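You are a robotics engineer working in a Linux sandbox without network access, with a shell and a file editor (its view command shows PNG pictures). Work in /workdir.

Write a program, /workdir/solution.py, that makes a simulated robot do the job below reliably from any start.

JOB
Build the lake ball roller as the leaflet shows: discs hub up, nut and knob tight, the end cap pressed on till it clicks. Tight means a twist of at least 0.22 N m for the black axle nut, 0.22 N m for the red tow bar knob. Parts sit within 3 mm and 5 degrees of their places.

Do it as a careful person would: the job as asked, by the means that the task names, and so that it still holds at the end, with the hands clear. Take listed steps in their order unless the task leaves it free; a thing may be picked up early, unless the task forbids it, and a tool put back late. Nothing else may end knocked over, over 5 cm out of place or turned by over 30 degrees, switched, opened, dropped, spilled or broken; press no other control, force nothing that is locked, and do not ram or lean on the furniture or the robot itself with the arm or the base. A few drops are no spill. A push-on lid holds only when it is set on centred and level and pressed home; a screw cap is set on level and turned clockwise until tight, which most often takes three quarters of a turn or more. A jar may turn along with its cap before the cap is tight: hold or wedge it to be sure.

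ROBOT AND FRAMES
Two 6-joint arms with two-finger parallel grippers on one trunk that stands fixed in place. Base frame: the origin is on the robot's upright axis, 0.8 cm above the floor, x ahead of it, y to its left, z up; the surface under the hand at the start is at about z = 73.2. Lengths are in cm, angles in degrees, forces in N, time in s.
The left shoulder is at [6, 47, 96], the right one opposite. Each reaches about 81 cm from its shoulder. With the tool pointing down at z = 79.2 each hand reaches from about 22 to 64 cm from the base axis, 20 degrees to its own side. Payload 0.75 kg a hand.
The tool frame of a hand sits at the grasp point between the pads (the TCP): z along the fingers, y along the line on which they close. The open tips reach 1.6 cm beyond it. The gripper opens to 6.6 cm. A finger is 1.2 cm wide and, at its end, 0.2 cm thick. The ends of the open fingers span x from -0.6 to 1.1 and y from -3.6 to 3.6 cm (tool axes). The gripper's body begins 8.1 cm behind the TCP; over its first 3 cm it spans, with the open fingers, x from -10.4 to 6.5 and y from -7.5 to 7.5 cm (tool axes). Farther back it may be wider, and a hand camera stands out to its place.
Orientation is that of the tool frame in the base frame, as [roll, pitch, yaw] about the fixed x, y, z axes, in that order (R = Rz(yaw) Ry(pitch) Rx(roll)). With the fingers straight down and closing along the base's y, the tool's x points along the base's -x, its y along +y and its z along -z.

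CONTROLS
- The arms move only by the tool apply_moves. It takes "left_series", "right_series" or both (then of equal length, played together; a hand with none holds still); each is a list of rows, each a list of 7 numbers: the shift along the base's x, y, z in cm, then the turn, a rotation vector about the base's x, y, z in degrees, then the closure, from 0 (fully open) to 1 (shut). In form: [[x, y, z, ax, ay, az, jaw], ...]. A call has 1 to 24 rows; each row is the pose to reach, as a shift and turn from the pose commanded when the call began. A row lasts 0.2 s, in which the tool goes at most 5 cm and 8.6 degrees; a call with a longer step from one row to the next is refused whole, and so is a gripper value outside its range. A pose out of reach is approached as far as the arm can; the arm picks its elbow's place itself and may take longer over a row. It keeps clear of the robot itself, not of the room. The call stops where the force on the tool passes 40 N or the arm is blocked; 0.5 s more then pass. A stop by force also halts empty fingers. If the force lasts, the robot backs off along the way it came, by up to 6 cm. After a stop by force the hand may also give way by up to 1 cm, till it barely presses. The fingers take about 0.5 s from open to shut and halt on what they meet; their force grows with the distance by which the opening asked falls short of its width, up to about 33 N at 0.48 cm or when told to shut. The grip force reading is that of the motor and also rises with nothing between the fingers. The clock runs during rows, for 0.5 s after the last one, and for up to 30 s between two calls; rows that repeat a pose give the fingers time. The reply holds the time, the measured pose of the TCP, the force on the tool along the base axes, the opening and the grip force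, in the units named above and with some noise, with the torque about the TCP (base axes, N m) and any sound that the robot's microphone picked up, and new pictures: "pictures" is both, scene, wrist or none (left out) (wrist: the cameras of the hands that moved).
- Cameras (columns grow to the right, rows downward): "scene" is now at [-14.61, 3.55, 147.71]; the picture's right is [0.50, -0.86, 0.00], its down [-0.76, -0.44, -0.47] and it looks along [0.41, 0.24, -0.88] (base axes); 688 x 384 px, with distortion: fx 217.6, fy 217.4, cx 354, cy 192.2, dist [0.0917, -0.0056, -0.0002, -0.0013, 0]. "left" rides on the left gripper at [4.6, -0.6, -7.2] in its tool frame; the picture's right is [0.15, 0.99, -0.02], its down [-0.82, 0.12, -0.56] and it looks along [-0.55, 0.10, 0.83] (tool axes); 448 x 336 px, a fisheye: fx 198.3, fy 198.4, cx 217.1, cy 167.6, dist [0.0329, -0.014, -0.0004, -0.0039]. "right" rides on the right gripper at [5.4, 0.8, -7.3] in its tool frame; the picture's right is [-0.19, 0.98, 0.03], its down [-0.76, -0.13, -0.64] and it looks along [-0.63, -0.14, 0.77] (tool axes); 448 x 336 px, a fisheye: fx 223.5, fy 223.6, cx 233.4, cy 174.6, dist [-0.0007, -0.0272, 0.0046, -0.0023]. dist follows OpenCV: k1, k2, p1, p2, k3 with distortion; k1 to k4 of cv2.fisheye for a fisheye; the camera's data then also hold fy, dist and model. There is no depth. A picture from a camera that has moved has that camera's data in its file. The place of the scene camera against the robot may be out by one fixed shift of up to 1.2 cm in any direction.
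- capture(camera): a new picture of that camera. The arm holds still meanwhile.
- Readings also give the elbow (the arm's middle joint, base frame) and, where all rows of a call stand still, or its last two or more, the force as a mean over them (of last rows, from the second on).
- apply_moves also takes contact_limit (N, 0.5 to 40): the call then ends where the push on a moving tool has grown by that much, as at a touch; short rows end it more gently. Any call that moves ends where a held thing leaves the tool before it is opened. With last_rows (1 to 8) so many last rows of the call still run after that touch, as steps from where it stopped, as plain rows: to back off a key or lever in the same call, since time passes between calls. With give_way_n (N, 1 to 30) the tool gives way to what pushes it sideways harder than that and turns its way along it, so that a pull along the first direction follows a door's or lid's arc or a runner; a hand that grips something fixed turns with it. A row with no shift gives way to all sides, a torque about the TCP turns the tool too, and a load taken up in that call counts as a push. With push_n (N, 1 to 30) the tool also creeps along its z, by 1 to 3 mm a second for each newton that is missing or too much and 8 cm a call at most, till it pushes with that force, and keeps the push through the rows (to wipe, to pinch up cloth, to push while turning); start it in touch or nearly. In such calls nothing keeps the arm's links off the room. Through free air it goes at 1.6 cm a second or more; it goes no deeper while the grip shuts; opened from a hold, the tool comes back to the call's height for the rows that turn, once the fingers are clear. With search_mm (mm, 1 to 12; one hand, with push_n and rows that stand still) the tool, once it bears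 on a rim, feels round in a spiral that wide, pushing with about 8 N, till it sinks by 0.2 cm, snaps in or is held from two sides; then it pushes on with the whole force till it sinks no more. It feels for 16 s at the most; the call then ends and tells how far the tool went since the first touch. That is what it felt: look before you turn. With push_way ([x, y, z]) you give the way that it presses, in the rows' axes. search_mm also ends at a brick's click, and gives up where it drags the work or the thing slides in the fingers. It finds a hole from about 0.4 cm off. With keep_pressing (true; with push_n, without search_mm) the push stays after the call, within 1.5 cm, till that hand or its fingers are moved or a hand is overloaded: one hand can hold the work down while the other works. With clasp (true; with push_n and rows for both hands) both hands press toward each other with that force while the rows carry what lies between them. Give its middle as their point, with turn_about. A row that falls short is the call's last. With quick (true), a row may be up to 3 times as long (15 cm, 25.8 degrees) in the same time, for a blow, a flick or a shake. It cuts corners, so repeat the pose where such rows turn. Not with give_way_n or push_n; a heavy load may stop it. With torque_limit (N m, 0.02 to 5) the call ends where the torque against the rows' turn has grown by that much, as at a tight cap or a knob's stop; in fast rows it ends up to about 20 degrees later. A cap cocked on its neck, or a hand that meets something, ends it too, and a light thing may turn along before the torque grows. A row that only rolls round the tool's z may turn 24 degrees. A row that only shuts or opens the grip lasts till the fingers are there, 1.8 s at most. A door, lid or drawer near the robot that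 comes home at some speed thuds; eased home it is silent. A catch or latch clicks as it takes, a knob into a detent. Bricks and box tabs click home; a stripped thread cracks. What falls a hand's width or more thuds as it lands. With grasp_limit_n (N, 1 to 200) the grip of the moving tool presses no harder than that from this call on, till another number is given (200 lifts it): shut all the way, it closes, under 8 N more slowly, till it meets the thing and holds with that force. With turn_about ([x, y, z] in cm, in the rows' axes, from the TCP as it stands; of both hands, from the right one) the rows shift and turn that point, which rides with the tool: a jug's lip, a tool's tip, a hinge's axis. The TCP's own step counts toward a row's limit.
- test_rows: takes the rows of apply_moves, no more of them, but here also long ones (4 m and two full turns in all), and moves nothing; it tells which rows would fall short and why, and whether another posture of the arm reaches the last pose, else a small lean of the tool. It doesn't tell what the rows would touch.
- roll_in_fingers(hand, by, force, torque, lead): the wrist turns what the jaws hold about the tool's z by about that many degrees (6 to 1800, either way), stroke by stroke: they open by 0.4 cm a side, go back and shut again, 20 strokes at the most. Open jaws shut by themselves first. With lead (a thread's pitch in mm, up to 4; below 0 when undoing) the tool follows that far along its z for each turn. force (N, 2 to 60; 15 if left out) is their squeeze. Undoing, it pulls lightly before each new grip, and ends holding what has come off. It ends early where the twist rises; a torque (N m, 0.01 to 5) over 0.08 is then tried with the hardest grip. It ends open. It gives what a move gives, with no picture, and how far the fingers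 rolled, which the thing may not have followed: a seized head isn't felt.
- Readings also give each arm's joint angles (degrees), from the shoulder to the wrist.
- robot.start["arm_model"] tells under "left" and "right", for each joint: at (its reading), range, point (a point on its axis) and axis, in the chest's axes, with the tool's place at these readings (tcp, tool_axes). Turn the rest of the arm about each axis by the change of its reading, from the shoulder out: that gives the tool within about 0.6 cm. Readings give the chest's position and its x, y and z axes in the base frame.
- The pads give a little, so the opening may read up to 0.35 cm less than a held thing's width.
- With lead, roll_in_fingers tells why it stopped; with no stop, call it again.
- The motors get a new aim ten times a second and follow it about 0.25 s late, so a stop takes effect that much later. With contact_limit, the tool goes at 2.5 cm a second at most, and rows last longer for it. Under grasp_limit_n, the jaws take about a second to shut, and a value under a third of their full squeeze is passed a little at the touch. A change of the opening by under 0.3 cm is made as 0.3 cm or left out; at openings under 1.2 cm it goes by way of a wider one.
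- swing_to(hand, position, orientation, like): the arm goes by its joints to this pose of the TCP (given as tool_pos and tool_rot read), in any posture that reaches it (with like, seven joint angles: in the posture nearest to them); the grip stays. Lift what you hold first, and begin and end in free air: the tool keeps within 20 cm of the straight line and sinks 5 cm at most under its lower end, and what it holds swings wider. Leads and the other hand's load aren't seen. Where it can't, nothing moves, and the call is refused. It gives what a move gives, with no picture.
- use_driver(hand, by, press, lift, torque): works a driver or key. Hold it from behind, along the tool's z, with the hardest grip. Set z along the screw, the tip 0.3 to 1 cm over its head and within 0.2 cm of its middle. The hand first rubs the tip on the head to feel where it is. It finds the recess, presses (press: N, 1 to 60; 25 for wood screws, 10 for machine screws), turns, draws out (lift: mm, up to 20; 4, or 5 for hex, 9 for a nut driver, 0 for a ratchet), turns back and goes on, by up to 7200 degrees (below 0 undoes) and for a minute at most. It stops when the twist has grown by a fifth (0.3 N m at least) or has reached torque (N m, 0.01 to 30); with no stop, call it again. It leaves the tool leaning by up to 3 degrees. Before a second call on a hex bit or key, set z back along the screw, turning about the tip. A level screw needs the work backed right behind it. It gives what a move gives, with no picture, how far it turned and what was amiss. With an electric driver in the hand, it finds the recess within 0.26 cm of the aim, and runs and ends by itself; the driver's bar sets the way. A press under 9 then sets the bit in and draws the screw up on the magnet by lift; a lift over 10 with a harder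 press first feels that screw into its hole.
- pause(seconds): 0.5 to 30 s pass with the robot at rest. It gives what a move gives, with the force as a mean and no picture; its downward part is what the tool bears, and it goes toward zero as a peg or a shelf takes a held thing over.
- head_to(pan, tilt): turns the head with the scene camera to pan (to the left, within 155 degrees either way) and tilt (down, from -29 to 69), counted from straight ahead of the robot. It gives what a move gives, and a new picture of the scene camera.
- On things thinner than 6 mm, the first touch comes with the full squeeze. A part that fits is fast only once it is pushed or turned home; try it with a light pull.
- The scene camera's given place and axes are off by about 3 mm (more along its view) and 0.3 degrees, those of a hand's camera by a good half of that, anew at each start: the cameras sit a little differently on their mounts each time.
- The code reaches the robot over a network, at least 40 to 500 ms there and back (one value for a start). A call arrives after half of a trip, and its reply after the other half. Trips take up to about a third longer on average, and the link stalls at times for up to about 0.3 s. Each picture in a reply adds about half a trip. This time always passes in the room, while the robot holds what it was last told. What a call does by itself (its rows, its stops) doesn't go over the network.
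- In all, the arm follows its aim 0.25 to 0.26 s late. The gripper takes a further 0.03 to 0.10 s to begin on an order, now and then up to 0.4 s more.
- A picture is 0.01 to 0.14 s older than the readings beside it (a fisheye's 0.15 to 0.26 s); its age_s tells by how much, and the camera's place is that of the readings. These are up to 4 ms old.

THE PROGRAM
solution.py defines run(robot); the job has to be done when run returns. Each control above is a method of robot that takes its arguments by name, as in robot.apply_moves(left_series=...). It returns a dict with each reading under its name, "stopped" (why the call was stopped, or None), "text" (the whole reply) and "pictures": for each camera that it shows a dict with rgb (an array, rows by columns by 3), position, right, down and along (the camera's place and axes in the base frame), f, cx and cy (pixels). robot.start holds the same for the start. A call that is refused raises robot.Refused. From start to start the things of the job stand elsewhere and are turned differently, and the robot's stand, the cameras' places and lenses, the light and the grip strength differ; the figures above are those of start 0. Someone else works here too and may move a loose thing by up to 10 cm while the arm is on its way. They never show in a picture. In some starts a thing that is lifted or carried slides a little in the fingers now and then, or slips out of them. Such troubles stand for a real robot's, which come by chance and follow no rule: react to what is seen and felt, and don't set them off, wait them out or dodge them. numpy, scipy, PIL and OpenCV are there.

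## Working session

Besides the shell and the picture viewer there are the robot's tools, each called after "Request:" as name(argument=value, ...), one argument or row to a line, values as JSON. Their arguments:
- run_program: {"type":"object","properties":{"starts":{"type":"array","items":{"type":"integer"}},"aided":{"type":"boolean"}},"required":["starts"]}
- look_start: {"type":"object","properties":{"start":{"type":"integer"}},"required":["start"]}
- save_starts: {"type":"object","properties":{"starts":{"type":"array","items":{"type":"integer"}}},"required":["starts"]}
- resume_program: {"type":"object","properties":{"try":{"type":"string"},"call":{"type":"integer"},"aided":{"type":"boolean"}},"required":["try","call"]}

Start 0 reads:
time: 0.0
left_tool_pos: [26.88, 11.1, 110.34]
left_tool_rot: [179.4, -0.3, 180.0]
left_force: [0.6, -0.9, -0.2]
left_moment: [0.04, 0.01, -0.01]
left_width: 6.6
left_grip_force: 0.0
left_joint angles: [59.9, 12.7, 0.0, 65.1, 0.0, 102.9, 59.8]
left_elbow: [12.19, 36.31, 124.0]
right_tool_pos: [30.99, -17.1, 106.98]
right_tool_rot: [-179.7, -0.6, -179.9]
right_force: [-1.0, 0.0, -0.6]
right_moment: [0.02, 0.0, 0.0]
right_width: 6.6
right_grip_force: 0.2
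right_joint angles: [50.0, 6.4, 0.0, 80.2, 0.3, 94.0, 49.8]
right_elbow: [11.9, -39.89, 125.21]
chest position: [0.0, -0.0, 96.0]
chest axes: [[1.0, 0.0, 0.0], [0.0, 1.0, 0.0], [0.0, 0.0, 1.0]]
head pan, tilt: [30.2, 61.6]
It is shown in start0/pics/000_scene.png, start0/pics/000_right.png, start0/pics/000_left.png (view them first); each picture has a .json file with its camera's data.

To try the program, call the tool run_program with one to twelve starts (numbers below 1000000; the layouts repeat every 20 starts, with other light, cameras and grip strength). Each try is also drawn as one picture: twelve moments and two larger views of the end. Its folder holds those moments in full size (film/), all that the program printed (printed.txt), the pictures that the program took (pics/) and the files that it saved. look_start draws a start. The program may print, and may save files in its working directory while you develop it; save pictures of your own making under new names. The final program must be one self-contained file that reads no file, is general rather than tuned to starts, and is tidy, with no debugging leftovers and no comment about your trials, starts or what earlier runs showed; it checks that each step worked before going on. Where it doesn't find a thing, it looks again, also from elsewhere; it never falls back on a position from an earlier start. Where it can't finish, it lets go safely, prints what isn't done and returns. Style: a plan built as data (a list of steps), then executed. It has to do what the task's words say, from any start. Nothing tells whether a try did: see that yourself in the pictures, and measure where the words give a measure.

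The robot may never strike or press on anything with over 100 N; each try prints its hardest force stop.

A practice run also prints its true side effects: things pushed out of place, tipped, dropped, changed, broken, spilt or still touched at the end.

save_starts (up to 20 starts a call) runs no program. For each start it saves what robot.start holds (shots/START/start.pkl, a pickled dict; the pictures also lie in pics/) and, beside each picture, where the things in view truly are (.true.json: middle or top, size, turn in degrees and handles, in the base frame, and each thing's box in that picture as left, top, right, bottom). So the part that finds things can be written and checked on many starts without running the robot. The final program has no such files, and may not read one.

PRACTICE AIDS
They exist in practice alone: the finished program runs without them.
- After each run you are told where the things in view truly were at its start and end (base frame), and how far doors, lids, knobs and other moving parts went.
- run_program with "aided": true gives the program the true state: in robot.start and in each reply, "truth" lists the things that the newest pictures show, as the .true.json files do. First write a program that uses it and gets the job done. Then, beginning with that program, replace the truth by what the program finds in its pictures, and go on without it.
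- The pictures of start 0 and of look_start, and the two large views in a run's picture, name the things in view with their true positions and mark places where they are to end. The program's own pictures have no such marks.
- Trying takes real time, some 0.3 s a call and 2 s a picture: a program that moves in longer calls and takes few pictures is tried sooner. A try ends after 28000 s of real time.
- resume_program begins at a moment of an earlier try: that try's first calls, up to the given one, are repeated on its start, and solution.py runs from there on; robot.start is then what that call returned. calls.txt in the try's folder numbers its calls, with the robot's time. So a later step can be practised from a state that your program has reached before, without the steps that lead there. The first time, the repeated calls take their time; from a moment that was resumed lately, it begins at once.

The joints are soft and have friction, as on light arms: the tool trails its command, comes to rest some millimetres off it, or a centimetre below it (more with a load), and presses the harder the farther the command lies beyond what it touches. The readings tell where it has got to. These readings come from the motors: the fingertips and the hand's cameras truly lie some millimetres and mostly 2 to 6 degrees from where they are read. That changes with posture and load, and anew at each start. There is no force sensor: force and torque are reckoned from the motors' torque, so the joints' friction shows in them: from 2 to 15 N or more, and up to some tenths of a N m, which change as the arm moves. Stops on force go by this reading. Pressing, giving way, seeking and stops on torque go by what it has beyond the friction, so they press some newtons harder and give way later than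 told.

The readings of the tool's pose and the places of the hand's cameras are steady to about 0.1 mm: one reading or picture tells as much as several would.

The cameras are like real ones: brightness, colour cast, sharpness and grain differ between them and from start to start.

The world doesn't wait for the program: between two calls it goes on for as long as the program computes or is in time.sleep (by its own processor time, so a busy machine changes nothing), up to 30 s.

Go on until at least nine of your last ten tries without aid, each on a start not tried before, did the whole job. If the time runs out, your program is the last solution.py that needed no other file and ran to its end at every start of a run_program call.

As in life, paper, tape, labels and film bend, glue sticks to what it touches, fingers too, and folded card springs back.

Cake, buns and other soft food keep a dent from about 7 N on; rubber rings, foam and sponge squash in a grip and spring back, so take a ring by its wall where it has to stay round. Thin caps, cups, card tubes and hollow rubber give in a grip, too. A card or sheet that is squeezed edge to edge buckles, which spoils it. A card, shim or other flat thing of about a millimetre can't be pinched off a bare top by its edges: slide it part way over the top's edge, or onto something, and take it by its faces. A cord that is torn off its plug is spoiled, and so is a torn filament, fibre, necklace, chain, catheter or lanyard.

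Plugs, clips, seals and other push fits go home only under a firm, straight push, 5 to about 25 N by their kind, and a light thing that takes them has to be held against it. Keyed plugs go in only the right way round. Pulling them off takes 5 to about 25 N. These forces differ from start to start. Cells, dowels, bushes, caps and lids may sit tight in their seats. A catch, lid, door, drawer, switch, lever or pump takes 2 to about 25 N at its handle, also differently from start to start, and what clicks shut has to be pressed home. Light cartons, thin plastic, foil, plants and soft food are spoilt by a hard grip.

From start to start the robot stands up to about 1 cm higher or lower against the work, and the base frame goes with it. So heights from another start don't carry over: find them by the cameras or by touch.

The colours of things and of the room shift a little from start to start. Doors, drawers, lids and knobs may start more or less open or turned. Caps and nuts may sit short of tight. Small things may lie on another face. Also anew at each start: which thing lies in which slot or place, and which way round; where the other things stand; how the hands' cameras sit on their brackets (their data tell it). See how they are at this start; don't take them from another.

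```bash
cd /workdir; ls -laR . | head -50; cat start0/pics/*.json; nproc; python3 -c "import cv2, numpy, scipy; print(cv2.__version__, numpy.__version__, scipy.__version__)"
```

```text
.:
total 16
drwxr-xr-x  4 agent agent 4096 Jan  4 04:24 .
drwxr-xr-x 22 root  root  4096 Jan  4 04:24 ..
drwxr-xr-x  2 agent agent 4096 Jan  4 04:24 pics
drwxr-xr-x  3 agent agent 4096 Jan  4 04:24 start0

./pics:
total 8
drwxr-xr-x 2 agent agent 4096 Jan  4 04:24 .
drwxr-xr-x 4 agent agent 4096 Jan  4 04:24 ..

./start0:
total 12
drwxr-xr-x 3 agent agent 4096 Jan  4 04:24 .
drwxr-xr-x 4 agent agent 4096 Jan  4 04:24 ..
drwxr-xr-x 2 agent agent 4096 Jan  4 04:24 pics

./start0/pics:
total 836
drwxr-xr-x 2 agent agent   4096 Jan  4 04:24 .
drwxr-xr-x 3 agent agent   4096 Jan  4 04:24 ..
-rw-r--r-- 1 agent agent    271 Jan  1  1970 000_left.json
-rw-r--r-- 1 agent agent 198902 Jan  1  1970 000_left.png
-rw-r--r-- 1 agent agent    276 Jan  1  1970 000_right.json
-rw-r--r-- 1 agent agent 231173 Jan  1  1970 000_right.png
-rw-r--r-- 1 agent agent    274 Jan  1  1970 000_scene.json
-rw-r--r-- 1 agent agent 399835 Jan  1  1970 000_scene.png
{"position": [22.17, 10.45, 117.57], "right": [-0.1516, 0.9881, 0.0264], "down": [0.8243, 0.1116, 0.555], "along": [0.5454, 0.106, -0.8314], "f": 198.3, "cx": 217.1, "cy": 167.6, "fy": 198.4, "dist": [0.0329, -0.014, -0.0004, -0.0039], "model": "fisheye", "age_s": 0.203}{"position": [25.64, -16.23, 114.34], "right": [0.185, 0.9821, -0.0331], "down": [0.7638, -0.1226, 0.6338], "along": [0.6184, -0.1425, -0.7728], "f": 223.5, "cx": 233.4, "cy": 174.6, "fy": 223.6, "dist": [-0.0007, -0.0272, 0.0046, -0.0023], "model": "fisheye", "age_s": 0.232}{"position": [-14.61, 3.55, 147.71], "right": [0.5027, -0.8644, 0.0], "down": [-0.7607, -0.4424, -0.4749], "along": [0.4106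, 0.2388, -0.88], "f": 217.6, "cx": 354.0, "cy": 192.2, "fy": 217.4, "dist": [0.0917, -0.0056, -0.0002, -0.0013, 0], "model": "radial", "age_s": 0.101}2
4.12.0 2.3.5 1.16.1
```

View /workdir/start0/pics/000_scene.png

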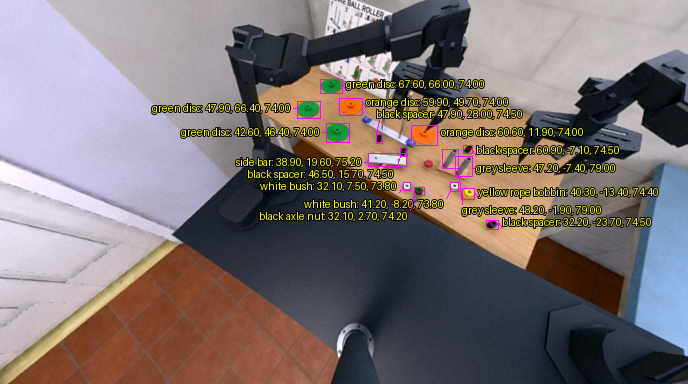

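View /workdir/start0/pics/000_right.png

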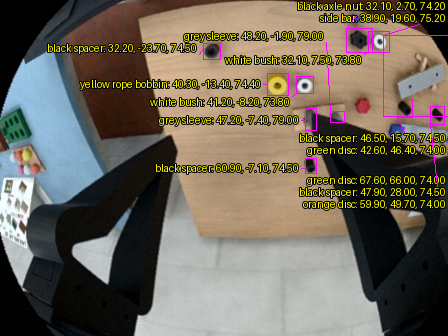

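View /workdir/start0/pics/000_left.png

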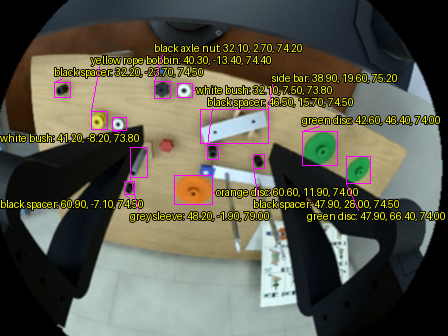

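Request:
save_starts(
  starts=[0,1,2,3,4,5,6,7,8,9,10,11,12,13,14,15,16,17,18,19],
)

```text
shots/0: start.pkl, pics/000_scene.true.json, pics/000_right.true.json, pics/000_left.true.json
shots/1: start.pkl, pics/000_scene.true.json, pics/000_right.true.json, pics/000_left.true.json
shots/2: start.pkl, pics/000_scene.true.json, pics/000_right.true.json, pics/000_left.true.json
shots/3: start.pkl, pics/000_scene.true.json, pics/000_right.true.json, pics/000_left.true.json
shots/4: start.pkl, pics/000_scene.true.json, pics/000_right.true.json, pics/000_left.true.json
shots/5: start.pkl, pics/000_scene.true.json, pics/000_right.true.json, pics/000_left.true.json
shots/6: start.pkl, pics/000_scene.true.json, pics/000_right.true.json, pics/000_left.true.json
shots/7: start.pkl, pics/000_scene.true.json, pics/000_right.true.json, pics/000_left.true.json
shots/8: start.pkl, pics/000_scene.true.json, pics/000_right.true.json, pics/000_left.true.json
shots/9: start.pkl, pics/000_scene.true.json, pics/000_right.true.json, pics/000_left.true.json
shots/10: start.pkl, pics/000_scene.true.json, pics/000_right.true.json, pics/000_left.true.json
shots/11: start.pkl, pics/000_scene.true.json, pics/000_right.true.json, pics/000_left.true.json
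shots/12: start.pkl, pics/000_scene.true.json, pics/000_right.true.json, pics/000_left.true.json
shots/13: start.pkl, pics/000_scene.true.json, pics/000_right.true.json, pics/000_left.true.json
shots/14: start.pkl, pics/000_scene.true.json, pics/000_right.true.json, pics/000_left.true.json
shots/15: start.pkl, pics/000_scene.true.json, pics/000_right.true.json, pics/000_left.true.json
shots/16: start.pkl, pics/000_scene.true.json, pics/000_right.true.json, pics/000_left.true.json
shots/17: start.pkl, pics/000_scene.true.json, pics/000_right.true.json, pics/000_left.true.json
shots/18: start.pkl, pics/000_scene.true.json, pics/000_right.true.json, pics/000_left.true.json
shots/19: start.pkl, pics/000_scene.true.json, pics/000_right.true.json, pics/000_left.true.json
```

Request:
look_start(
  start=1,
)

```text
time: 0.0
left_tool_pos: [26.44, 11.82, 107.34]
left_tool_rot: [179.5, -0.4, 179.9]
left_force: [0.0, 0.2, 0.2]
left_moment: [0.06, 0.01, -0.03]
left_width: 6.59
left_grip_force: 0.2
left_joint angles: [59.8, 10.0, 0.0, 74.6, 0.1, 96.1, 59.7]
left_elbow: [11.61, 37.39, 124.5]
right_tool_pos: [31.76, -15.59, 107.33]
right_tool_rot: [-179.5, -0.5, -179.9]
right_force: [-0.6, 0.0, -0.8]
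right_moment: [-0.04, 0.0, 0.02]
right_width: 6.59
right_grip_force: 0.1
right_joint angles: [50.6, 9.9, 0.0, 74.8, 0.1, 96.1, 50.4]
right_elbow: [13.0, -38.5, 124.5]
chest position: [0.0, 0.0, 96.0]
chest axes: [[1.0, 0.0, 0.0], [0.0, 1.0, 0.0], [0.0, 0.0, 1.0]]
head pan, tilt: [11.3, 55.7]
pictures: runs/002_start1/pics/000_scene.png, runs/002_start1/pics/000_right.png, runs/002_start1/pics/000_left.png
```

```bash
cd /workdir; ls -R shots/0 runs; cat shots/0/pics/000_scene.true.json; echo; cat shots/0/pics/000_left.true.json; python3 -c "
import pickle
d=pickle.load(open('shots/0/start.pkl','rb'))
for k,v in d.items():
    if k=='pictures':
        for c,p in v.items(): print(c,{a:(b if a!='rgb' else b.shape) for a,b in p.items()})
    else: print(k,repr(v))
"
```

```text
runs:
002_start1

runs/002_start1:
pics

runs/002_start1/pics:
000_left.json
000_left.png
000_right.json
000_right.png
000_scene.json
000_scene.png

shots/0:
pics
start.pkl

shots/0/pics:
000_left.json
000_left.png
000_left.true.json
000_right.json
000_right.png
000_right.true.json
000_scene.json
000_scene.png
000_scene.true.json
{"time_s": 0.0, "things": [{"name": "white bush", "centre": [32.1, 7.5, 73.8], "size": [2.8, 2.8, 1.2], "yaw": -108.0, "tilt": 0, "foot_top_z": [73.2, 74.4], "box": [403, 182, 410, 190]}, {"name": "orange disc", "centre": [60.6, 11.9, 74.0], "size": [11.0, 11.0, 1.7], "yaw": -178.0, "tilt": 0, "foot_top_z": [73.2, 74.9], "box": [411, 125, 437, 145]}, {"name": "black spacer", "centre": [46.5, 15.7, 74.5], "size": [2.4, 2.4, 2.6], "yaw": 45.0, "tilt": 0, "foot_top_z": [73.2, 75.8], "box": [400, 147, 407, 156]}, {"name": "green disc", "centre": [42.6, 46.4, 74.0], "size": [11.0, 11.0, 1.7], "yaw": 113.0, "tilt": 0, "foot_top_z": [73.2, 74.9], "box": [326, 123, 349, 142]}, {"name":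 "black spacer", "centre": [32.2, -23.7, 74.5], "size": [2.4, 2.4, 2.6], "yaw": -16.0, "tilt": 0, "foot_top_z": [73.2, 75.8], "box": [486, 220, 498, 229]}, {"name": "green disc", "centre": [67.6, 66.0, 74.0], "size": [11.0, 11.0, 1.7], "yaw": -74.0, "tilt": 0, "foot_top_z": [73.2, 74.9], "box": [320, 79, 342, 93]}, {"name": "black spacer", "centre": [47.9, 28.0, 74.5], "size": [2.4, 2.4, 2.6], "yaw": -131.0, "tilt": 0, "foot_top_z": [73.2, 75.8], "box": [376, 134, 382, 143]}, {"name": "green disc", "centre": [47.9, 66.4, 74.0], "size": [11.0, 11.0, 1.7], "yaw": 120.0, "tilt": 0, "foot_top_z": [73.2, 74.9], "box": [297, 101, 320, 118]}, {"name": "black spacer", "centre": [60.9, -7.1, 74.5], "size": [2.4, 2.4, 2.6], "yaw": 88.0, "tilt": 0, "foot_top_z": [73.2, 75.8], "box": [463, 145, 472, 153]}, {"name": "orange disc", "centre": [59.9, 49.7, 74.0], "size": [11.0, 11.0, 1.7], "yaw": -176.0, "tilt": 0, "foot_top_z": [73.2, 74.9], "box": [339, 98, 362, 115]}, {"name": "white bush", "centre": [41.2, -8.2, 73.8], "size": [2.8, 2.8, 1.2], "yaw": -14.0, "tilt": 0, "foot_top_z": [73.2, 74.4], "box": [450, 182, 458, 191]}, {"name": "grey sleeve", "centre": [48.2, -1.9, 79.0], "size": [2.0, 2.0, 9.6], "yaw": -124.0, "tilt": 0, "foot_top_z": [74.2, 83.7], "box": [442, 149, 458, 168]}, {"name": "yellow rope bobbin", "centre": [40.3, -13.4, 74.4], "size": [3.4, 3.4, 2.4], "yaw": -43.0, "tilt": 0, "foot_top_z": [73.2, 75.6], "box": [462, 188, 474, 199]}, {"name": "grey sleeve", "centre": [47.2, -7.4, 79.0], "size": [2.0, 2.0, 9.6], "yaw": 139.0, "tilt": 0, "foot_top_z": [74.2, 83.7], "box": [455, 156, 472, 176]}, {"name": "side bar", "centre": [38.9, 19.6, 75.2], "size": [15.2, 4.0, 0.8], "yaw": -66.0, "tilt": 0, "foot_top_z": [74.7, 75.6], "box": [368, 153, 406, 166]}, {"name": "black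 axle nut", "centre": [32.1, 2.7, 74.2], "size": [3.5, 3.1, 2.1], "yaw": 33.0, "tilt": 0, "foot_top_z": [73.2, 75.3], "box": [414, 187, 424, 195]}]}
{"time_s": 0.0, "things": [{"name": "white bush", "centre": [32.1, 7.5, 73.8], "size": [2.8, 2.8, 1.2], "yaw": -108.0, "tilt": 0, "foot_top_z": [73.2, 74.4], "box": [177, 83, 192, 97]}, {"name": "orange disc", "centre": [60.6, 11.9, 74.0], "size": [11.0, 11.0, 1.7], "yaw": -178.0, "tilt": 0, "foot_top_z": [73.2, 74.9], "box": [174, 175, 212, 204]}, {"name": "black spacer", "centre": [46.5, 15.7, 74.5], "size": [2.4, 2.4, 2.6], "yaw": 45.0, "tilt": 0, "foot_top_z": [73.2, 75.8], "box": [207, 145, 218, 159]}, {"name": "green disc", "centre": [42.6, 46.4, 74.0], "size": [11.0, 11.0, 1.7], "yaw": 113.0, "tilt": 0, "foot_top_z": [73.2, 74.9], "box": [302, 131, 337, 165]}, {"name": "black spacer", "centre": [32.2, -23.7, 74.5], "size": [2.4, 2.4, 2.6], "yaw": -16.0, "tilt": 0, "foot_top_z": [73.2, 75.8], "box": [54, 82, 70, 97]}, {"name": "green disc", "centre": [67.6, 66.0, 74.0], "size": [11.0, 11.0, 1.7], "yaw": -74.0, "tilt": 0, "foot_top_z": [73.2, 74.9]}, {"name": "black spacer", "centre": [47.9, 28.0, 74.5], "size": [2.4, 2.4, 2.6], "yaw": -131.0, "tilt": 0, "foot_top_z": [73.2, 75.8], "box": [253, 154, 264, 168]}, {"name": "green disc", "centre": [47.9, 66.4, 74.0], "size": [11.0, 11.0, 1.7], "yaw": 120.0, "tilt": 0, "foot_top_z": [73.2, 74.9], "box": [346, 156, 370, 183]}, {"name": "black spacer", "centre": [60.9, -7.1, 74.5], "size": [2.4, 2.4, 2.6], "yaw": 88.0, "tilt": 0, "foot_top_z": [73.2, 75.8], "box": [124, 181, 134, 194]}, {"name": "orange disc", "centre": [59.9, 49.7, 74.0], "size": [11.0, 11.0, 1.7], "yaw": -176.0, "tilt": 0, "foot_top_z": [73.2, 74.9]}, {"name": "white bush", "centre": [41.2, -8.2, 73.8], "size":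 [2.8, 2.8, 1.2], "yaw": -14.0, "tilt": 0, "foot_top_z": [73.2, 74.4], "box": [112, 117, 126, 130]}, {"name": "grey sleeve", "centre": [48.2, -1.9, 79.0], "size": [2.0, 2.0, 9.6], "yaw": -124.0, "tilt": 0, "foot_top_z": [74.2, 83.7], "box": [130, 147, 147, 177]}, {"name": "yellow rope bobbin", "centre": [40.3, -13.4, 74.4], "size": [3.4, 3.4, 2.4], "yaw": -43.0, "tilt": 0, "foot_top_z": [73.2, 75.6], "box": [91, 111, 107, 129]}, {"name": "grey sleeve", "centre": [47.2, -7.4, 79.0], "size": [2.0, 2.0, 9.6], "yaw": 139.0, "tilt": 0, "foot_top_z": [74.2, 83.7]}, {"name": "side bar", "centre": [38.9, 19.6, 75.2], "size": [15.2, 4.0, 0.8], "yaw": -66.0, "tilt": 0, "foot_top_z": [74.7, 75.6], "box": [200, 109, 268, 143]}, {"name": "black axle nut", "centre": [32.1, 2.7, 74.2], "size": [3.5, 3.1, 2.1], "yaw": 33.0, "tilt": 0, "foot_top_z": [73.2, 75.3], "box": [154, 81, 170, 98]}]}stopped None
text 'time: 0.0\nleft_tool_pos: [26.88, 11.1, 110.34]\nleft_tool_rot: [179.4, -0.3, 180.0]\nleft_force: [0.6, -0.9, -0.2]\nleft_moment: [0.04, 0.01, -0.01]\nleft_width: 6.6\nleft_grip_force: 0.0\nleft_joint angles: [59.9, 12.7, 0.0, 65.1, 0.0, 102.9, 59.8]\nleft_elbow: [12.19, 36.31, 124.0]\nright_tool_pos: [30.99, -17.1, 106.98]\nright_tool_rot: [-179.7, -0.6, -179.9]\nright_force: [-1.0, 0.0, -0.6]\nright_moment: [0.02, 0.0, 0.0]\nright_width: 6.6\nright_grip_force: 0.2\nright_joint angles: [50.0, 6.4, 0.0, 80.2, 0.3, 94.0, 49.8]\nright_elbow: [11.9, -39.89, 125.21]\nchest position: [0.0, -0.0, 96.0]\nchest axes: [[1.0, 0.0, 0.0], [0.0, 1.0, 0.0], [0.0, 0.0, 1.0]]\nhead pan, tilt: [30.2, 61.6]'
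time 0.0
left_tool_pos [26.88, 11.1, 110.34]
left_tool_rot [179.4, -0.3, 180.0]
left_force [0.6, -0.9, -0.2]
left_moment [0.04, 0.01, -0.01]
left_width 6.6
left_grip_force 0.0
left_joint angles [59.9, 12.7, 0.0, 65.1, 0.0, 102.9, 59.8]
left_elbow [12.19, 36.31, 124.0]
right_tool_pos [30.99, -17.1, 106.98]
right_tool_rot [-179.7, -0.6, -179.9]
right_force [-1.0, 0.0, -0.6]
right_moment [0.02, 0.0, 0.0]
right_width 6.6
right_grip_force 0.2
right_joint angles [50.0, 6.4, 0.0, 80.2, 0.3, 94.0, 49.8]
right_elbow [11.9, -39.89, 125.21]
chest position [0.0, -0.0, 96.0]
chest axes [[1.0, 0.0, 0.0], [0.0, 1.0, 0.0], [0.0, 0.0, 1.0]]
head pan, tilt [30.2, 61.6]
scene {'position': array([-14.61,   3.55, 147.71]), 'right': array([ 0.5027, -0.8644,  0.    ]), 'down': array([-0.7607, -0.4424, -0.4749]), 'along': array([ 0.4106,  0.2388, -0.88  ]), 'f': 217.6, 'cx': 354.0, 'cy': 192.2, 'fy': 217.4, 'dist': array([ 0.0917, -0.0056, -0.0002, -0.0013,  0.    ]), 'model': 'radial', 'age_s': 0.101, 'rgb': (384, 688, 3)}
right {'position': array([ 25.64, -16.23, 114.34]), 'right': array([ 0.185 ,  0.9821, -0.0331]), 'down': array([ 0.7638, -0.1226,  0.6338]), 'along': array([ 0.6184, -0.1425, -0.7728]), 'f': 223.5, 'cx': 233.4, 'cy': 174.6, 'fy': 223.6, 'dist': array([-0.0007, -0.0272,  0.0046, -0.0023]), 'model': 'fisheye', 'age_s': 0.232, 'rgb': (336, 448, 3)}
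left {'position': array([ 22.17,  10.45, 117.57]), 'right': array([-0.1516,  0.9881,  0.0264]), 'down': array([0.8243, 0.1116, 0.555 ]), 'along': array([ 0.5454,  0.106 , -0.8314]), 'f': 198.3, 'cx': 217.1, 'cy': 167.6, 'fy': 198.4, 'dist': array([ 0.0329, -0.014 , -0.0004, -0.0039]), 'model': 'fisheye', 'age_s': 0.203, 'rgb': (336, 448, 3)}
arm_model {'left': {'at': [59.86, 12.73, 0.0, 65.06, 0.0, 102.86, 59.77], 'range': [[-175.0, 175.0], [-104.0, 70.0], [0.0, 0.0], [2.0, 178.0], [-175.0, 175.0], [-105.0, 126.0], [-175.0, 175.0]], 'point': [[6.0, 47.0, -4.8], [6.0, 47.0, 0.0], [6.0, 47.0, 0.0], [12.23, 36.26, 27.95], [22.05, 19.36, 32.18], [26.96, 10.9, 34.3], [26.9, 11.01, 23.83]], 'axis': [[0.0, 0.0, -1.0], [0.8648, 0.5021, 0.0], [0.0, 0.0, 0.0], [0.8648, 0.5021, 0.0], [-0.4907, 0.8452, -0.2116], [0.8648, 0.5021, 0.0], [0.0057, -0.0097, 0.9999]], 'slides': [False, False, False, False, False, False, False], 'tcp': [26.85, 11.1, 14.33], 'tool_axes': [[-1.0, 0.0008, 0.0049], [0.0009, 1.0, 0.0097], [-0.0049, 0.0097, -0.9999]]}, 'right': {'at': [49.95, 6.35, 0.0, 80.24, 0.32, 94.02, 49.83], 'range': [[-175.0, 175.0], [-104.0, 70.0], [0.0, 0.0], [2.0, 178.0], [-175.0, 175.0], [-105.0, 126.0], [-175.0, 175.0]], 'point': [[6.0, -47.0, -4.81], [6.0, -47.0, 0.0], [6.0, -47.0, 0.0], [11.94, -39.93, 29.16], [24.79, -24.64, 30.35], [31.21, -17.0, 30.94], [31.09, -17.05, 20.47]], 'axis': [[0.0, 0.0, 1.0], [-0.7655, 0.6434, 0.0], [0.0, 0.0, 0.0], [-0.7655, 0.6434, 0.0], [0.6423, 0.7642, 0.0594], [-0.7657, 0.6431, 0.0056], [-0.0112, -0.0046, -0.9999]], 'slides': [False, False, False, False, False, False, False], 'tcp': [31.0, -17.1, 10.97], 'tool_axes': [[-0.9999, -0.0018, 0.0104], [-0.0018, 1.0, -0.0046], [-0.0104, -0.0046, -0.9999]]}}
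```

View /workdir/runs/002_start1/pics/000_scene.png

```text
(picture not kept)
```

```bash
cd /workdir; mkdir -p view; cat > mont.py <<'E'
import pickle,cv2,numpy as np,sys
def load(s): return pickle.load(open(f'shots/{s}/start.pkl','rb'))
for g in range(2):
    ims=[]
    for s in range(g*10,g*10+10):
        im=load(s)['pictures']['scene']['rgb'][0:280,130:600].copy()
        cv2.putText(im,str(s),(5,20),0,0.7,(255,0,0),2)
        ims.append(im)
    ims+= [np.zeros_like(ims[0])]*2
    M=np.vstack([np.hstack(ims[i:i+3]) for i in range(0,12,3)])
    cv2.imwrite(f'view/m{g}.png',cv2.resize(M[:,:,::-1],None,fx=1.3,fy=1.3,interpolation=cv2.INTER_CUBIC))
d=load(0)
cv2.imwrite('view/a.png',cv2.resize(d['pictures']['scene']['rgb'][0:280,230:560,::-1],None,fx=4,fy=4,interpolation=cv2.INTER_CUBIC))
cv2.imwrite('view/b.png',cv2.resize(d['pictures']['left']['rgb'][:,:,::-1],None,fx=3,fy=3,interpolation=cv2.INTER_CUBIC))
E
python3 mont.py
python3 - <<'E'
import json,glob
for s in range(20):
    seen={}
    for c in ['scene','left','right']:
        for t in json.load(open(f'/workdir/shots/{s}/pics/000_{c}.true.json'))['things']:
            seen[(t['name'],tuple(t['centre']))]=t
    print(s,len(seen),'; '.join(f"{k[0]} {k[1][0]:.0f},{k[1][1]:.0f}" + (f" tilt{v['tilt']}" if v['tilt'] else '') for k,v in sorted(seen.items())))
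E
```

```text
0 16 black axle nut 32,3; black spacer 32,-24; black spacer 46,16; black spacer 48,28; black spacer 61,-7; green disc 43,46; green disc 48,66; green disc 68,66; grey sleeve 47,-7; grey sleeve 48,-2; orange disc 60,50; orange disc 61,12; side bar 39,20; white bush 32,8; white bush 41,-8; yellow rope bobbin 40,-13
1 16 black axle nut 33,-15; black spacer 27,-5; black spacer 30,22; black spacer 35,-7; black spacer 61,-20; green disc 30,35; green disc 51,33; green disc 55,8; grey sleeve 42,-16; grey sleeve 43,-19; orange disc 23,55; orange disc 41,56; side bar 26,11; white bush 36,16; white bush 38,8; yellow rope bobbin 54,-4
2 16 black axle nut 23,0; black spacer 31,26; black spacer 46,-8; black spacer 53,-15; black spacer 56,-0; green disc 28,62; green disc 46,56; green disc 53,12; grey sleeve 33,-18; grey sleeve 33,-14; orange disc 30,38; orange disc 48,40; side bar 27,16; white bush 33,13; white bush 45,0; yellow rope bobbin 36,-32
3 16 black axle nut 57,18; black spacer 25,-14; black spacer 26,-1; black spacer 30,-23; black spacer 30,30; green disc 43,70; green disc 60,47; green disc 67,18; grey sleeve 39,-8; grey sleeve 39,-4; orange disc 42,50; orange disc 56,62; side bar 36,31; white bush 33,-26; white bush 46,7; yellow rope bobbin 47,-9
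4 16 black axle nut 52,-32; black spacer 39,10; black spacer 52,32; black spacer 55,-13; black spacer 58,2; green disc 55,42; green disc 69,62; green disc 71,-17; grey sleeve 47,-10; grey sleeve 49,-3; orange disc 51,68; orange disc 71,38; side bar 44,26; white bush 42,-28; white bush 51,14; yellow rope bobbin 40,-7
5 16 black axle nut 34,-38; black spacer 27,30; black spacer 30,-10; black spacer 45,-5; black spacer 46,-30; green disc 32,46; green disc 38,28; green disc 46,46; grey sleeve 51,-31; grey sleeve 54,-34; orange disc 58,20; orange disc 69,-16; side bar 29,14; white bush 38,20; white bush 63,4; yellow rope bobbin 42,-9
6 16 black axle nut 31,-19; black spacer 23,17; black spacer 30,-13; black spacer 38,23; black spacer 59,-6; green disc 24,69; green disc 30,44; green disc 55,16; grey sleeve 45,-10; grey sleeve 47,-2; orange disc 46,64; orange disc 55,31; side bar 30,28; white bush 32,-4; white bush 38,12; yellow rope bobbin 32,2
7 16 black axle nut 27,-14; black spacer 26,17; black spacer 37,-1; black spacer 56,29; black spacer 66,-7; green disc 37,79; green disc 52,57; green disc 53,14; grey sleeve 45,-0; grey sleeve 46,-6; orange disc 36,58; orange disc 55,74; side bar 30,39; white bush 30,8; white bush 37,-7; yellow rope bobbin 34,22
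8 16 black axle nut 36,22; black spacer 25,-11; black spacer 36,12; black spacer 38,-1; black spacer 46,-11; green disc 25,54; green disc 55,27; green disc 56,-9; grey sleeve 41,-20; grey sleeve 42,-16; orange disc 27,42; orange disc 41,61; side bar 27,21; white bush 34,3; white bush 52,-23; yellow rope bobbin 47,-25
9 16 black axle nut 30,17; black spacer 24,-17; black spacer 26,9; black spacer 30,-20; black spacer 60,-18; green disc 48,53; green disc 56,6; green disc 62,28; grey sleeve 31,-10; grey sleeve 32,-4; orange disc 34,53; orange disc 50,67; side bar 28,35; white bush 40,34; white bush 56,19; yellow rope bobbin 38,12
10 16 black axle nut 50,-15; black spacer 32,18; black spacer 40,-2; black spacer 55,-22; black spacer 66,-16; green disc 31,66; green disc 43,37; green disc 56,14; grey sleeve 42,-20; grey sleeve 44,-23; orange disc 24,31; orange disc 49,-5; side bar 25,12; white bush 24,-5; white bush 31,-1; yellow rope bobbin 25,-25
11 16 black axle nut 25,26; black spacer 37,9; black spacer 39,19; black spacer 44,-9; black spacer 57,4; green disc 30,44; green disc 54,47; green disc 62,25; grey sleeve 35,-4; grey sleeve 36,-9; orange disc 37,61; orange disc 58,74; side bar 31,21; white bush 37,34; white bush 39,-16; yellow rope bobbin 51,-22
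12 16 black axle nut 37,-20; black spacer 28,-18; black spacer 31,4; black spacer 49,-20; black spacer 52,-10; green disc 26,55; green disc 40,60; green disc 56,10; grey sleeve 34,-7; grey sleeve 37,-11; orange disc 29,41; orange disc 53,44; side bar 31,15; white bush 26,-4; white bush 42,-5; yellow rope bobbin 38,19
13 16 black axle nut 36,23; black spacer 28,-3; black spacer 36,2; black spacer 53,-17; black spacer 62,-2; green disc 27,74; green disc 42,52; green disc 43,73; grey sleeve 42,-9; grey sleeve 45,-14; orange disc 28,53; orange disc 54,7; side bar 31,28; white bush 49,-1; white bush 54,-2; yellow rope bobbin 29,13
14 16 black axle nut 53,16; black spacer 26,0; black spacer 28,-21; black spacer 32,-1; black spacer 52,28; green disc 30,50; green disc 46,48; green disc 50,63; grey sleeve 43,-9; grey sleeve 44,-15; orange disc 36,69; orange disc 55,-0; side bar 28,32; white bush 26,7; white bush 39,11; yellow rope bobbin 36,19
15 16 black axle nut 41,-10; black spacer 33,2; black spacer 37,-6; black spacer 41,16; black spacer 63,19; green disc 34,73; green disc 48,77; green disc 65,40; grey sleeve 50,4; grey sleeve 53,1; orange disc 31,60; orange disc 59,58; side bar 36,42; white bush 41,28; white bush 55,20; yellow rope bobbin 56,-10
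16 16 black axle nut 28,13; black spacer 30,-8; black spacer 40,12; black spacer 40,4; black spacer 59,29; green disc 43,76; green disc 52,54; green disc 62,17; grey sleeve 55,-7; grey sleeve 57,-13; orange disc 39,53; orange disc 58,73; side bar 41,34; white bush 32,-20; white bush 46,1; yellow rope bobbin 43,18
17 16 black axle nut 35,-11; black spacer 27,8; black spacer 28,25; black spacer 48,35; black spacer 60,6; green disc 33,77; green disc 37,58; green disc 55,48; grey sleeve 34,-2; grey sleeve 38,4; orange disc 56,69; orange disc 66,25; side bar 25,38; white bush 25,-15; white bush 43,22; yellow rope bobbin 58,34
18 16 black axle nut 34,11; black spacer 29,25; black spacer 40,-4; black spacer 53,-20; black spacer 57,38; green disc 34,67; green disc 47,71; green disc 64,9; grey sleeve 56,-12; grey sleeve 58,-8; orange disc 35,46; orange disc 54,52; side bar 34,31; white bush 36,-13; white bush 40,20; yellow rope bobbin 44,5
19 16 black axle nut 48,-5; black spacer 36,0; black spacer 46,-26; black spacer 46,2; black spacer 66,11; green disc 37,65; green disc 52,41; green disc 56,61; grey sleeve 63,-19; grey sleeve 65,-22; orange disc 37,34; orange disc 63,26; side bar 36,19; white bush 39,-9; white bush 61,-32; yellow rope bobbin 46,-16
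```

View /workdir/view/a.png

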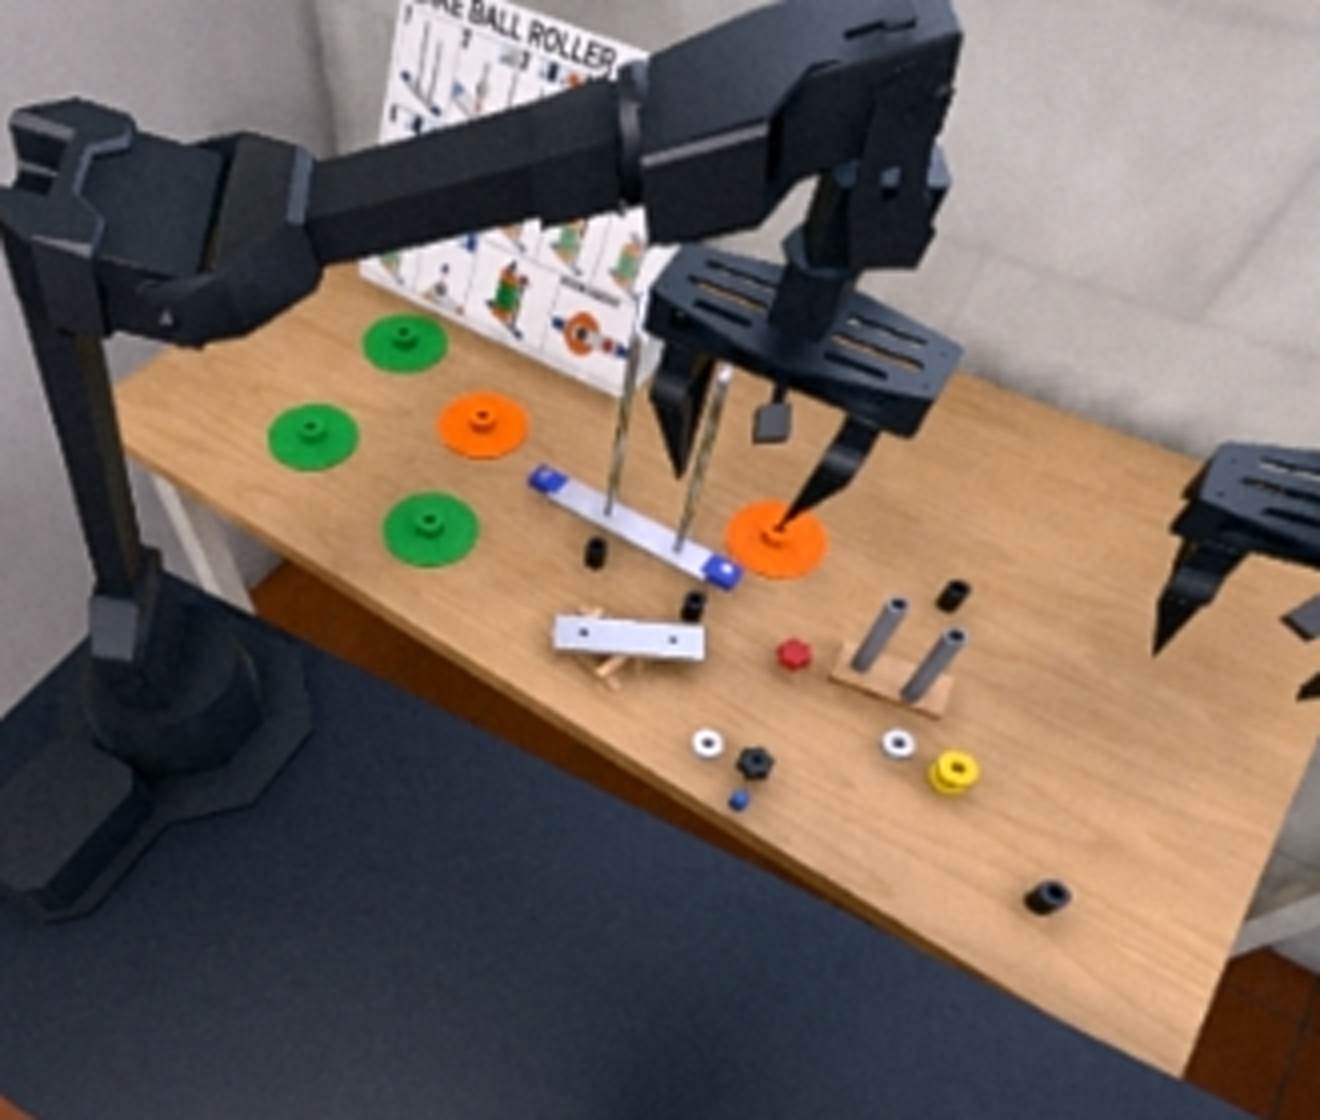

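View /workdir/view/b.png

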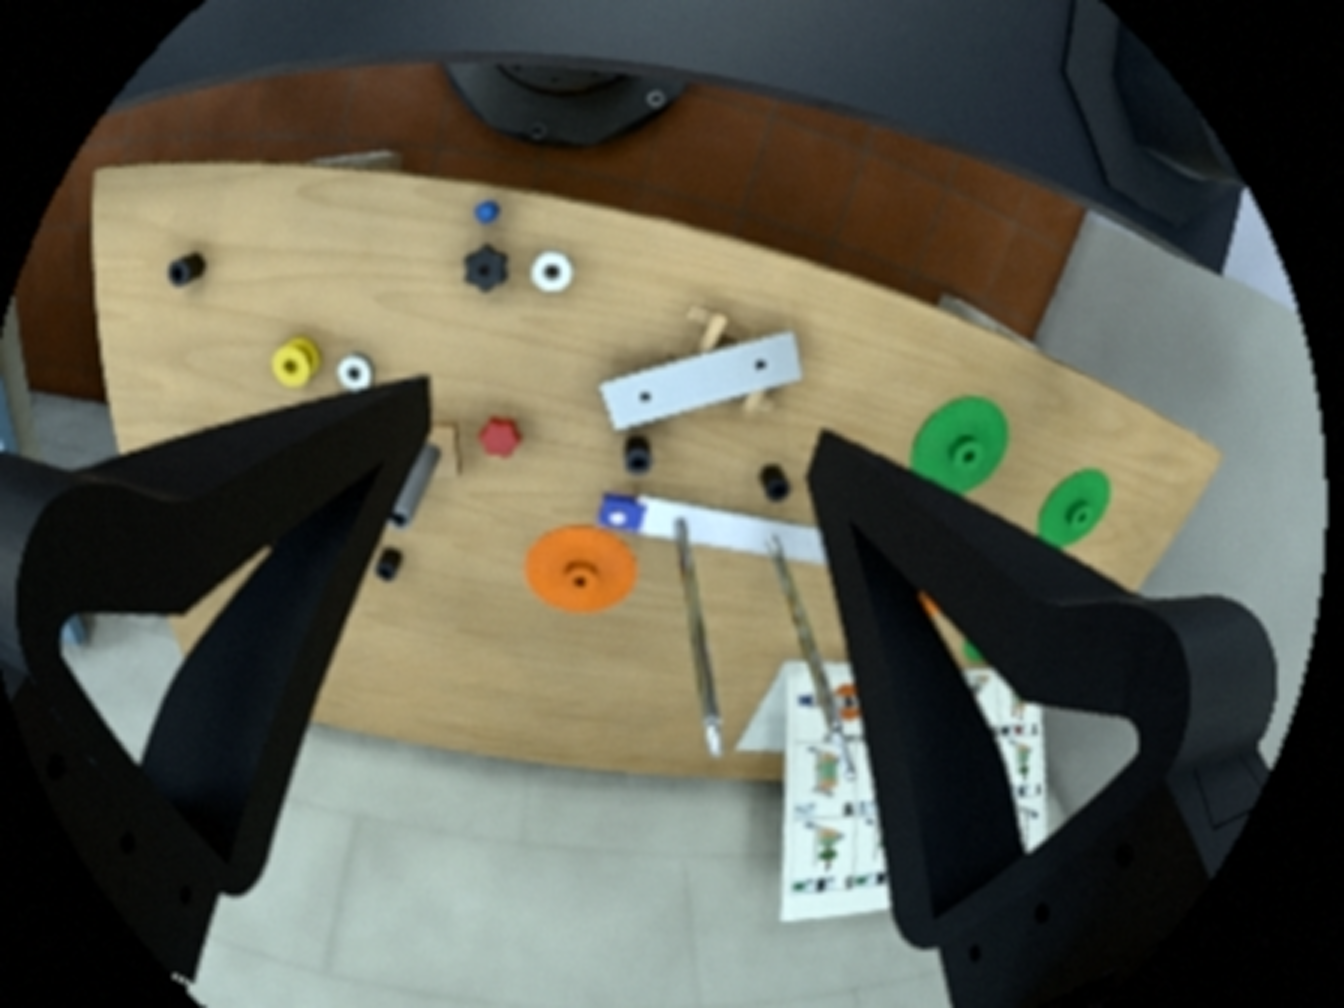

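View /workdir/view/m0.png

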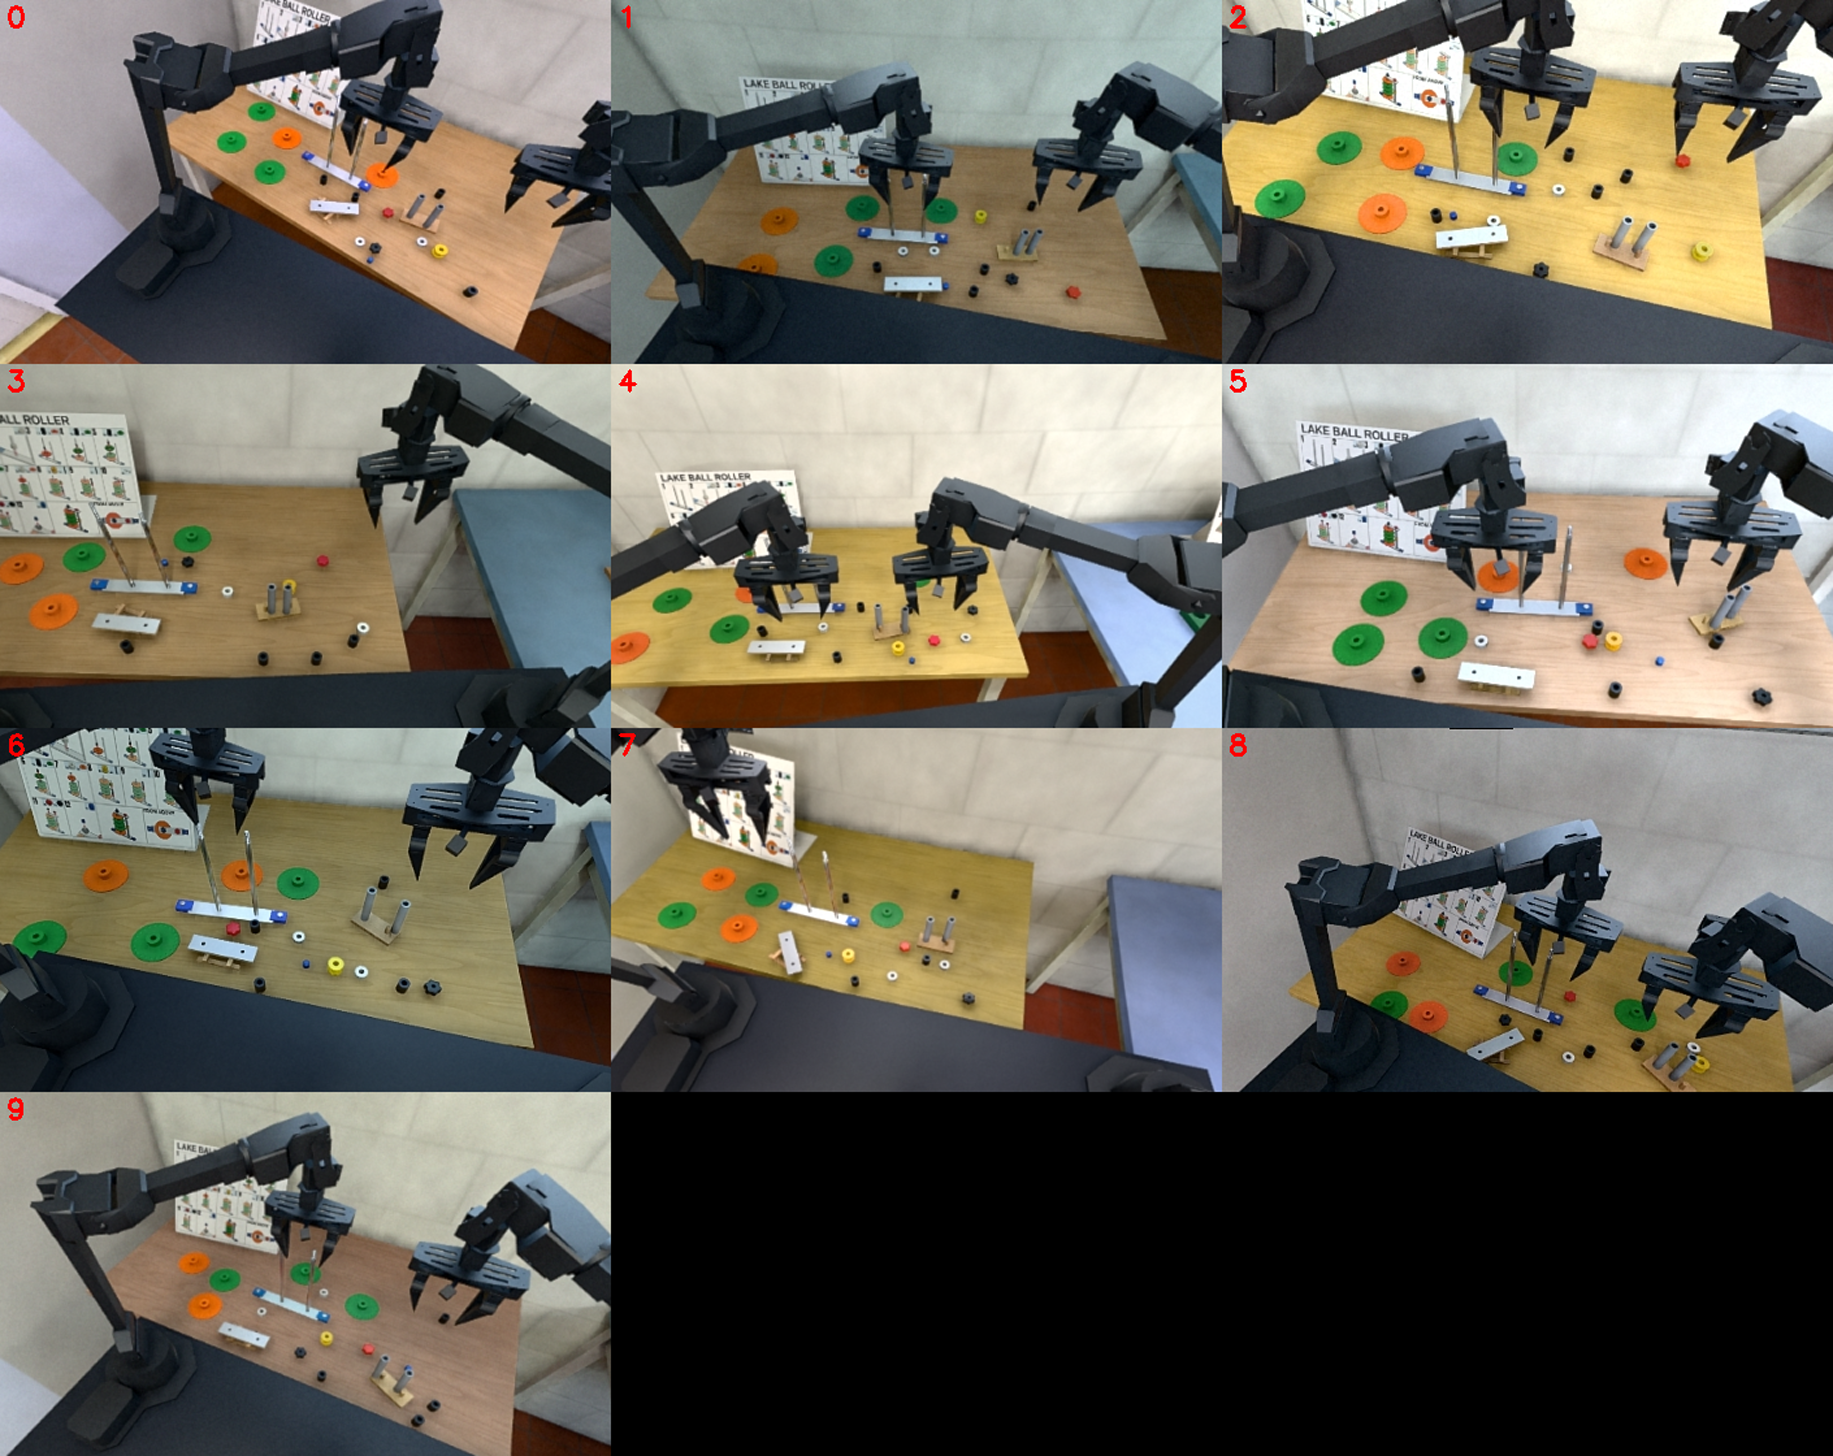

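```bash
cd /workdir; cat > geo.py <<'E'
import numpy as np, cv2, pickle, json
def load(s): return pickle.load(open(f'/workdir/shots/{s}/start.pkl','rb'))
def axes(p): return np.array([p['right'],p['down'],p['along']],float)
def Kmat(p): return np.array([[p['f'],0,p['cx']],[0,p['fy'],p['cy']],[0,0,1.]])
def rays(p,uv):
    uv=np.asarray(uv,float).reshape(-1,1,2)
    if p['model']=='fisheye': n=cv2.fisheye.undistortPoints(uv,Kmat(p),np.array(p['dist'],float))
    else: n=cv2.undistortPointsIter(uv,Kmat(p),np.array(p['dist'],float),None,None,(3,50,1e-9))
    d=np.c_[n.reshape(-1,2),np.ones(len(uv))]@axes(p)
    return d/np.linalg.norm(d,axis=1,keepdims=True)
def onz(p,uv,z):
    d=rays(p,uv); o=np.array(p['position'])
    return o+d*((z-o[2])/d[:,2:3])
def proj(p,X):
    c=(np.asarray(X,float).reshape(-1,3)-np.array(p['position']))@axes(p).T
    k=p['dist']
    if p['model']=='fisheye':
        r=np.hypot(c[:,0],c[:,1])+1e-12; t=np.arctan2(r,c[:,2]); t2=t*t
        s=t*(1+t2*(k[0]+t2*(k[1]+t2*(k[2]+t2*k[3]))))/r
        x,y=c[:,0]*s,c[:,1]*s
    else:
        a,b=c[:,0]/c[:,2],c[:,1]/c[:,2]; r2=a*a+b*b; g=1+r2*(k[0]+r2*(k[1]+r2*k[4]))
        x=a*g+2*k[2]*a*b+k[3]*(r2+2*a*a); y=b*g+k[2]*(r2+2*b*b)+2*k[3]*a*b
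    return np.c_[p['f']*x+p['cx'],p['fy']*y+p['cy']]
def tri(obs):
    A=np.zeros((3,3));b=np.zeros(3)
    for p,uv in obs:
        d=rays(p,uv)[0];M=np.eye(3)-np.outer(d,d);A+=M;b+=M@np.array(p['position'])
    return np.linalg.solve(A,b)
E
python3 - <<'E'
from geo import *
d=load(0);p=d['pictures']['scene'];l=d['pictures']['left']
f=lambda u,v:(u/4+230-.375,v/4-.375)
g=lambda u,v:(u/3-.33,v/3-.33)
print(onz(p,[f(360,275),f(620,397),f(608,514),f(679,549),f(546,480),f(722,571)],73.6))
print(tri([(p,f(724,368)),(l,g(715,752))]))
print(tri([(p,f(679,549)),(l,g(681,522))]))
print(tri([(p,f(608,514)),(l,g(775,540))]))
print(tri([(p,f(620,397)),(l,g(785,662))]))
E
```

```text
[[75.91771107 77.4314283  73.6       ]
 [72.73777624 36.87501536 73.6       ]
 [54.98223785 29.45791228 73.6       ]
 [54.24267305 20.2801703  73.6       ]
 [56.08560336 38.10855388 73.6       ]
 [53.68240857 14.90367552 73.6       ]]
[51.74964712 19.63091852 97.96487971]
[47.68683332 18.12917197 80.68338409]
[51.91651845 27.78952614 76.38464349]
[80.7686946  39.68363958 65.49933695]
```

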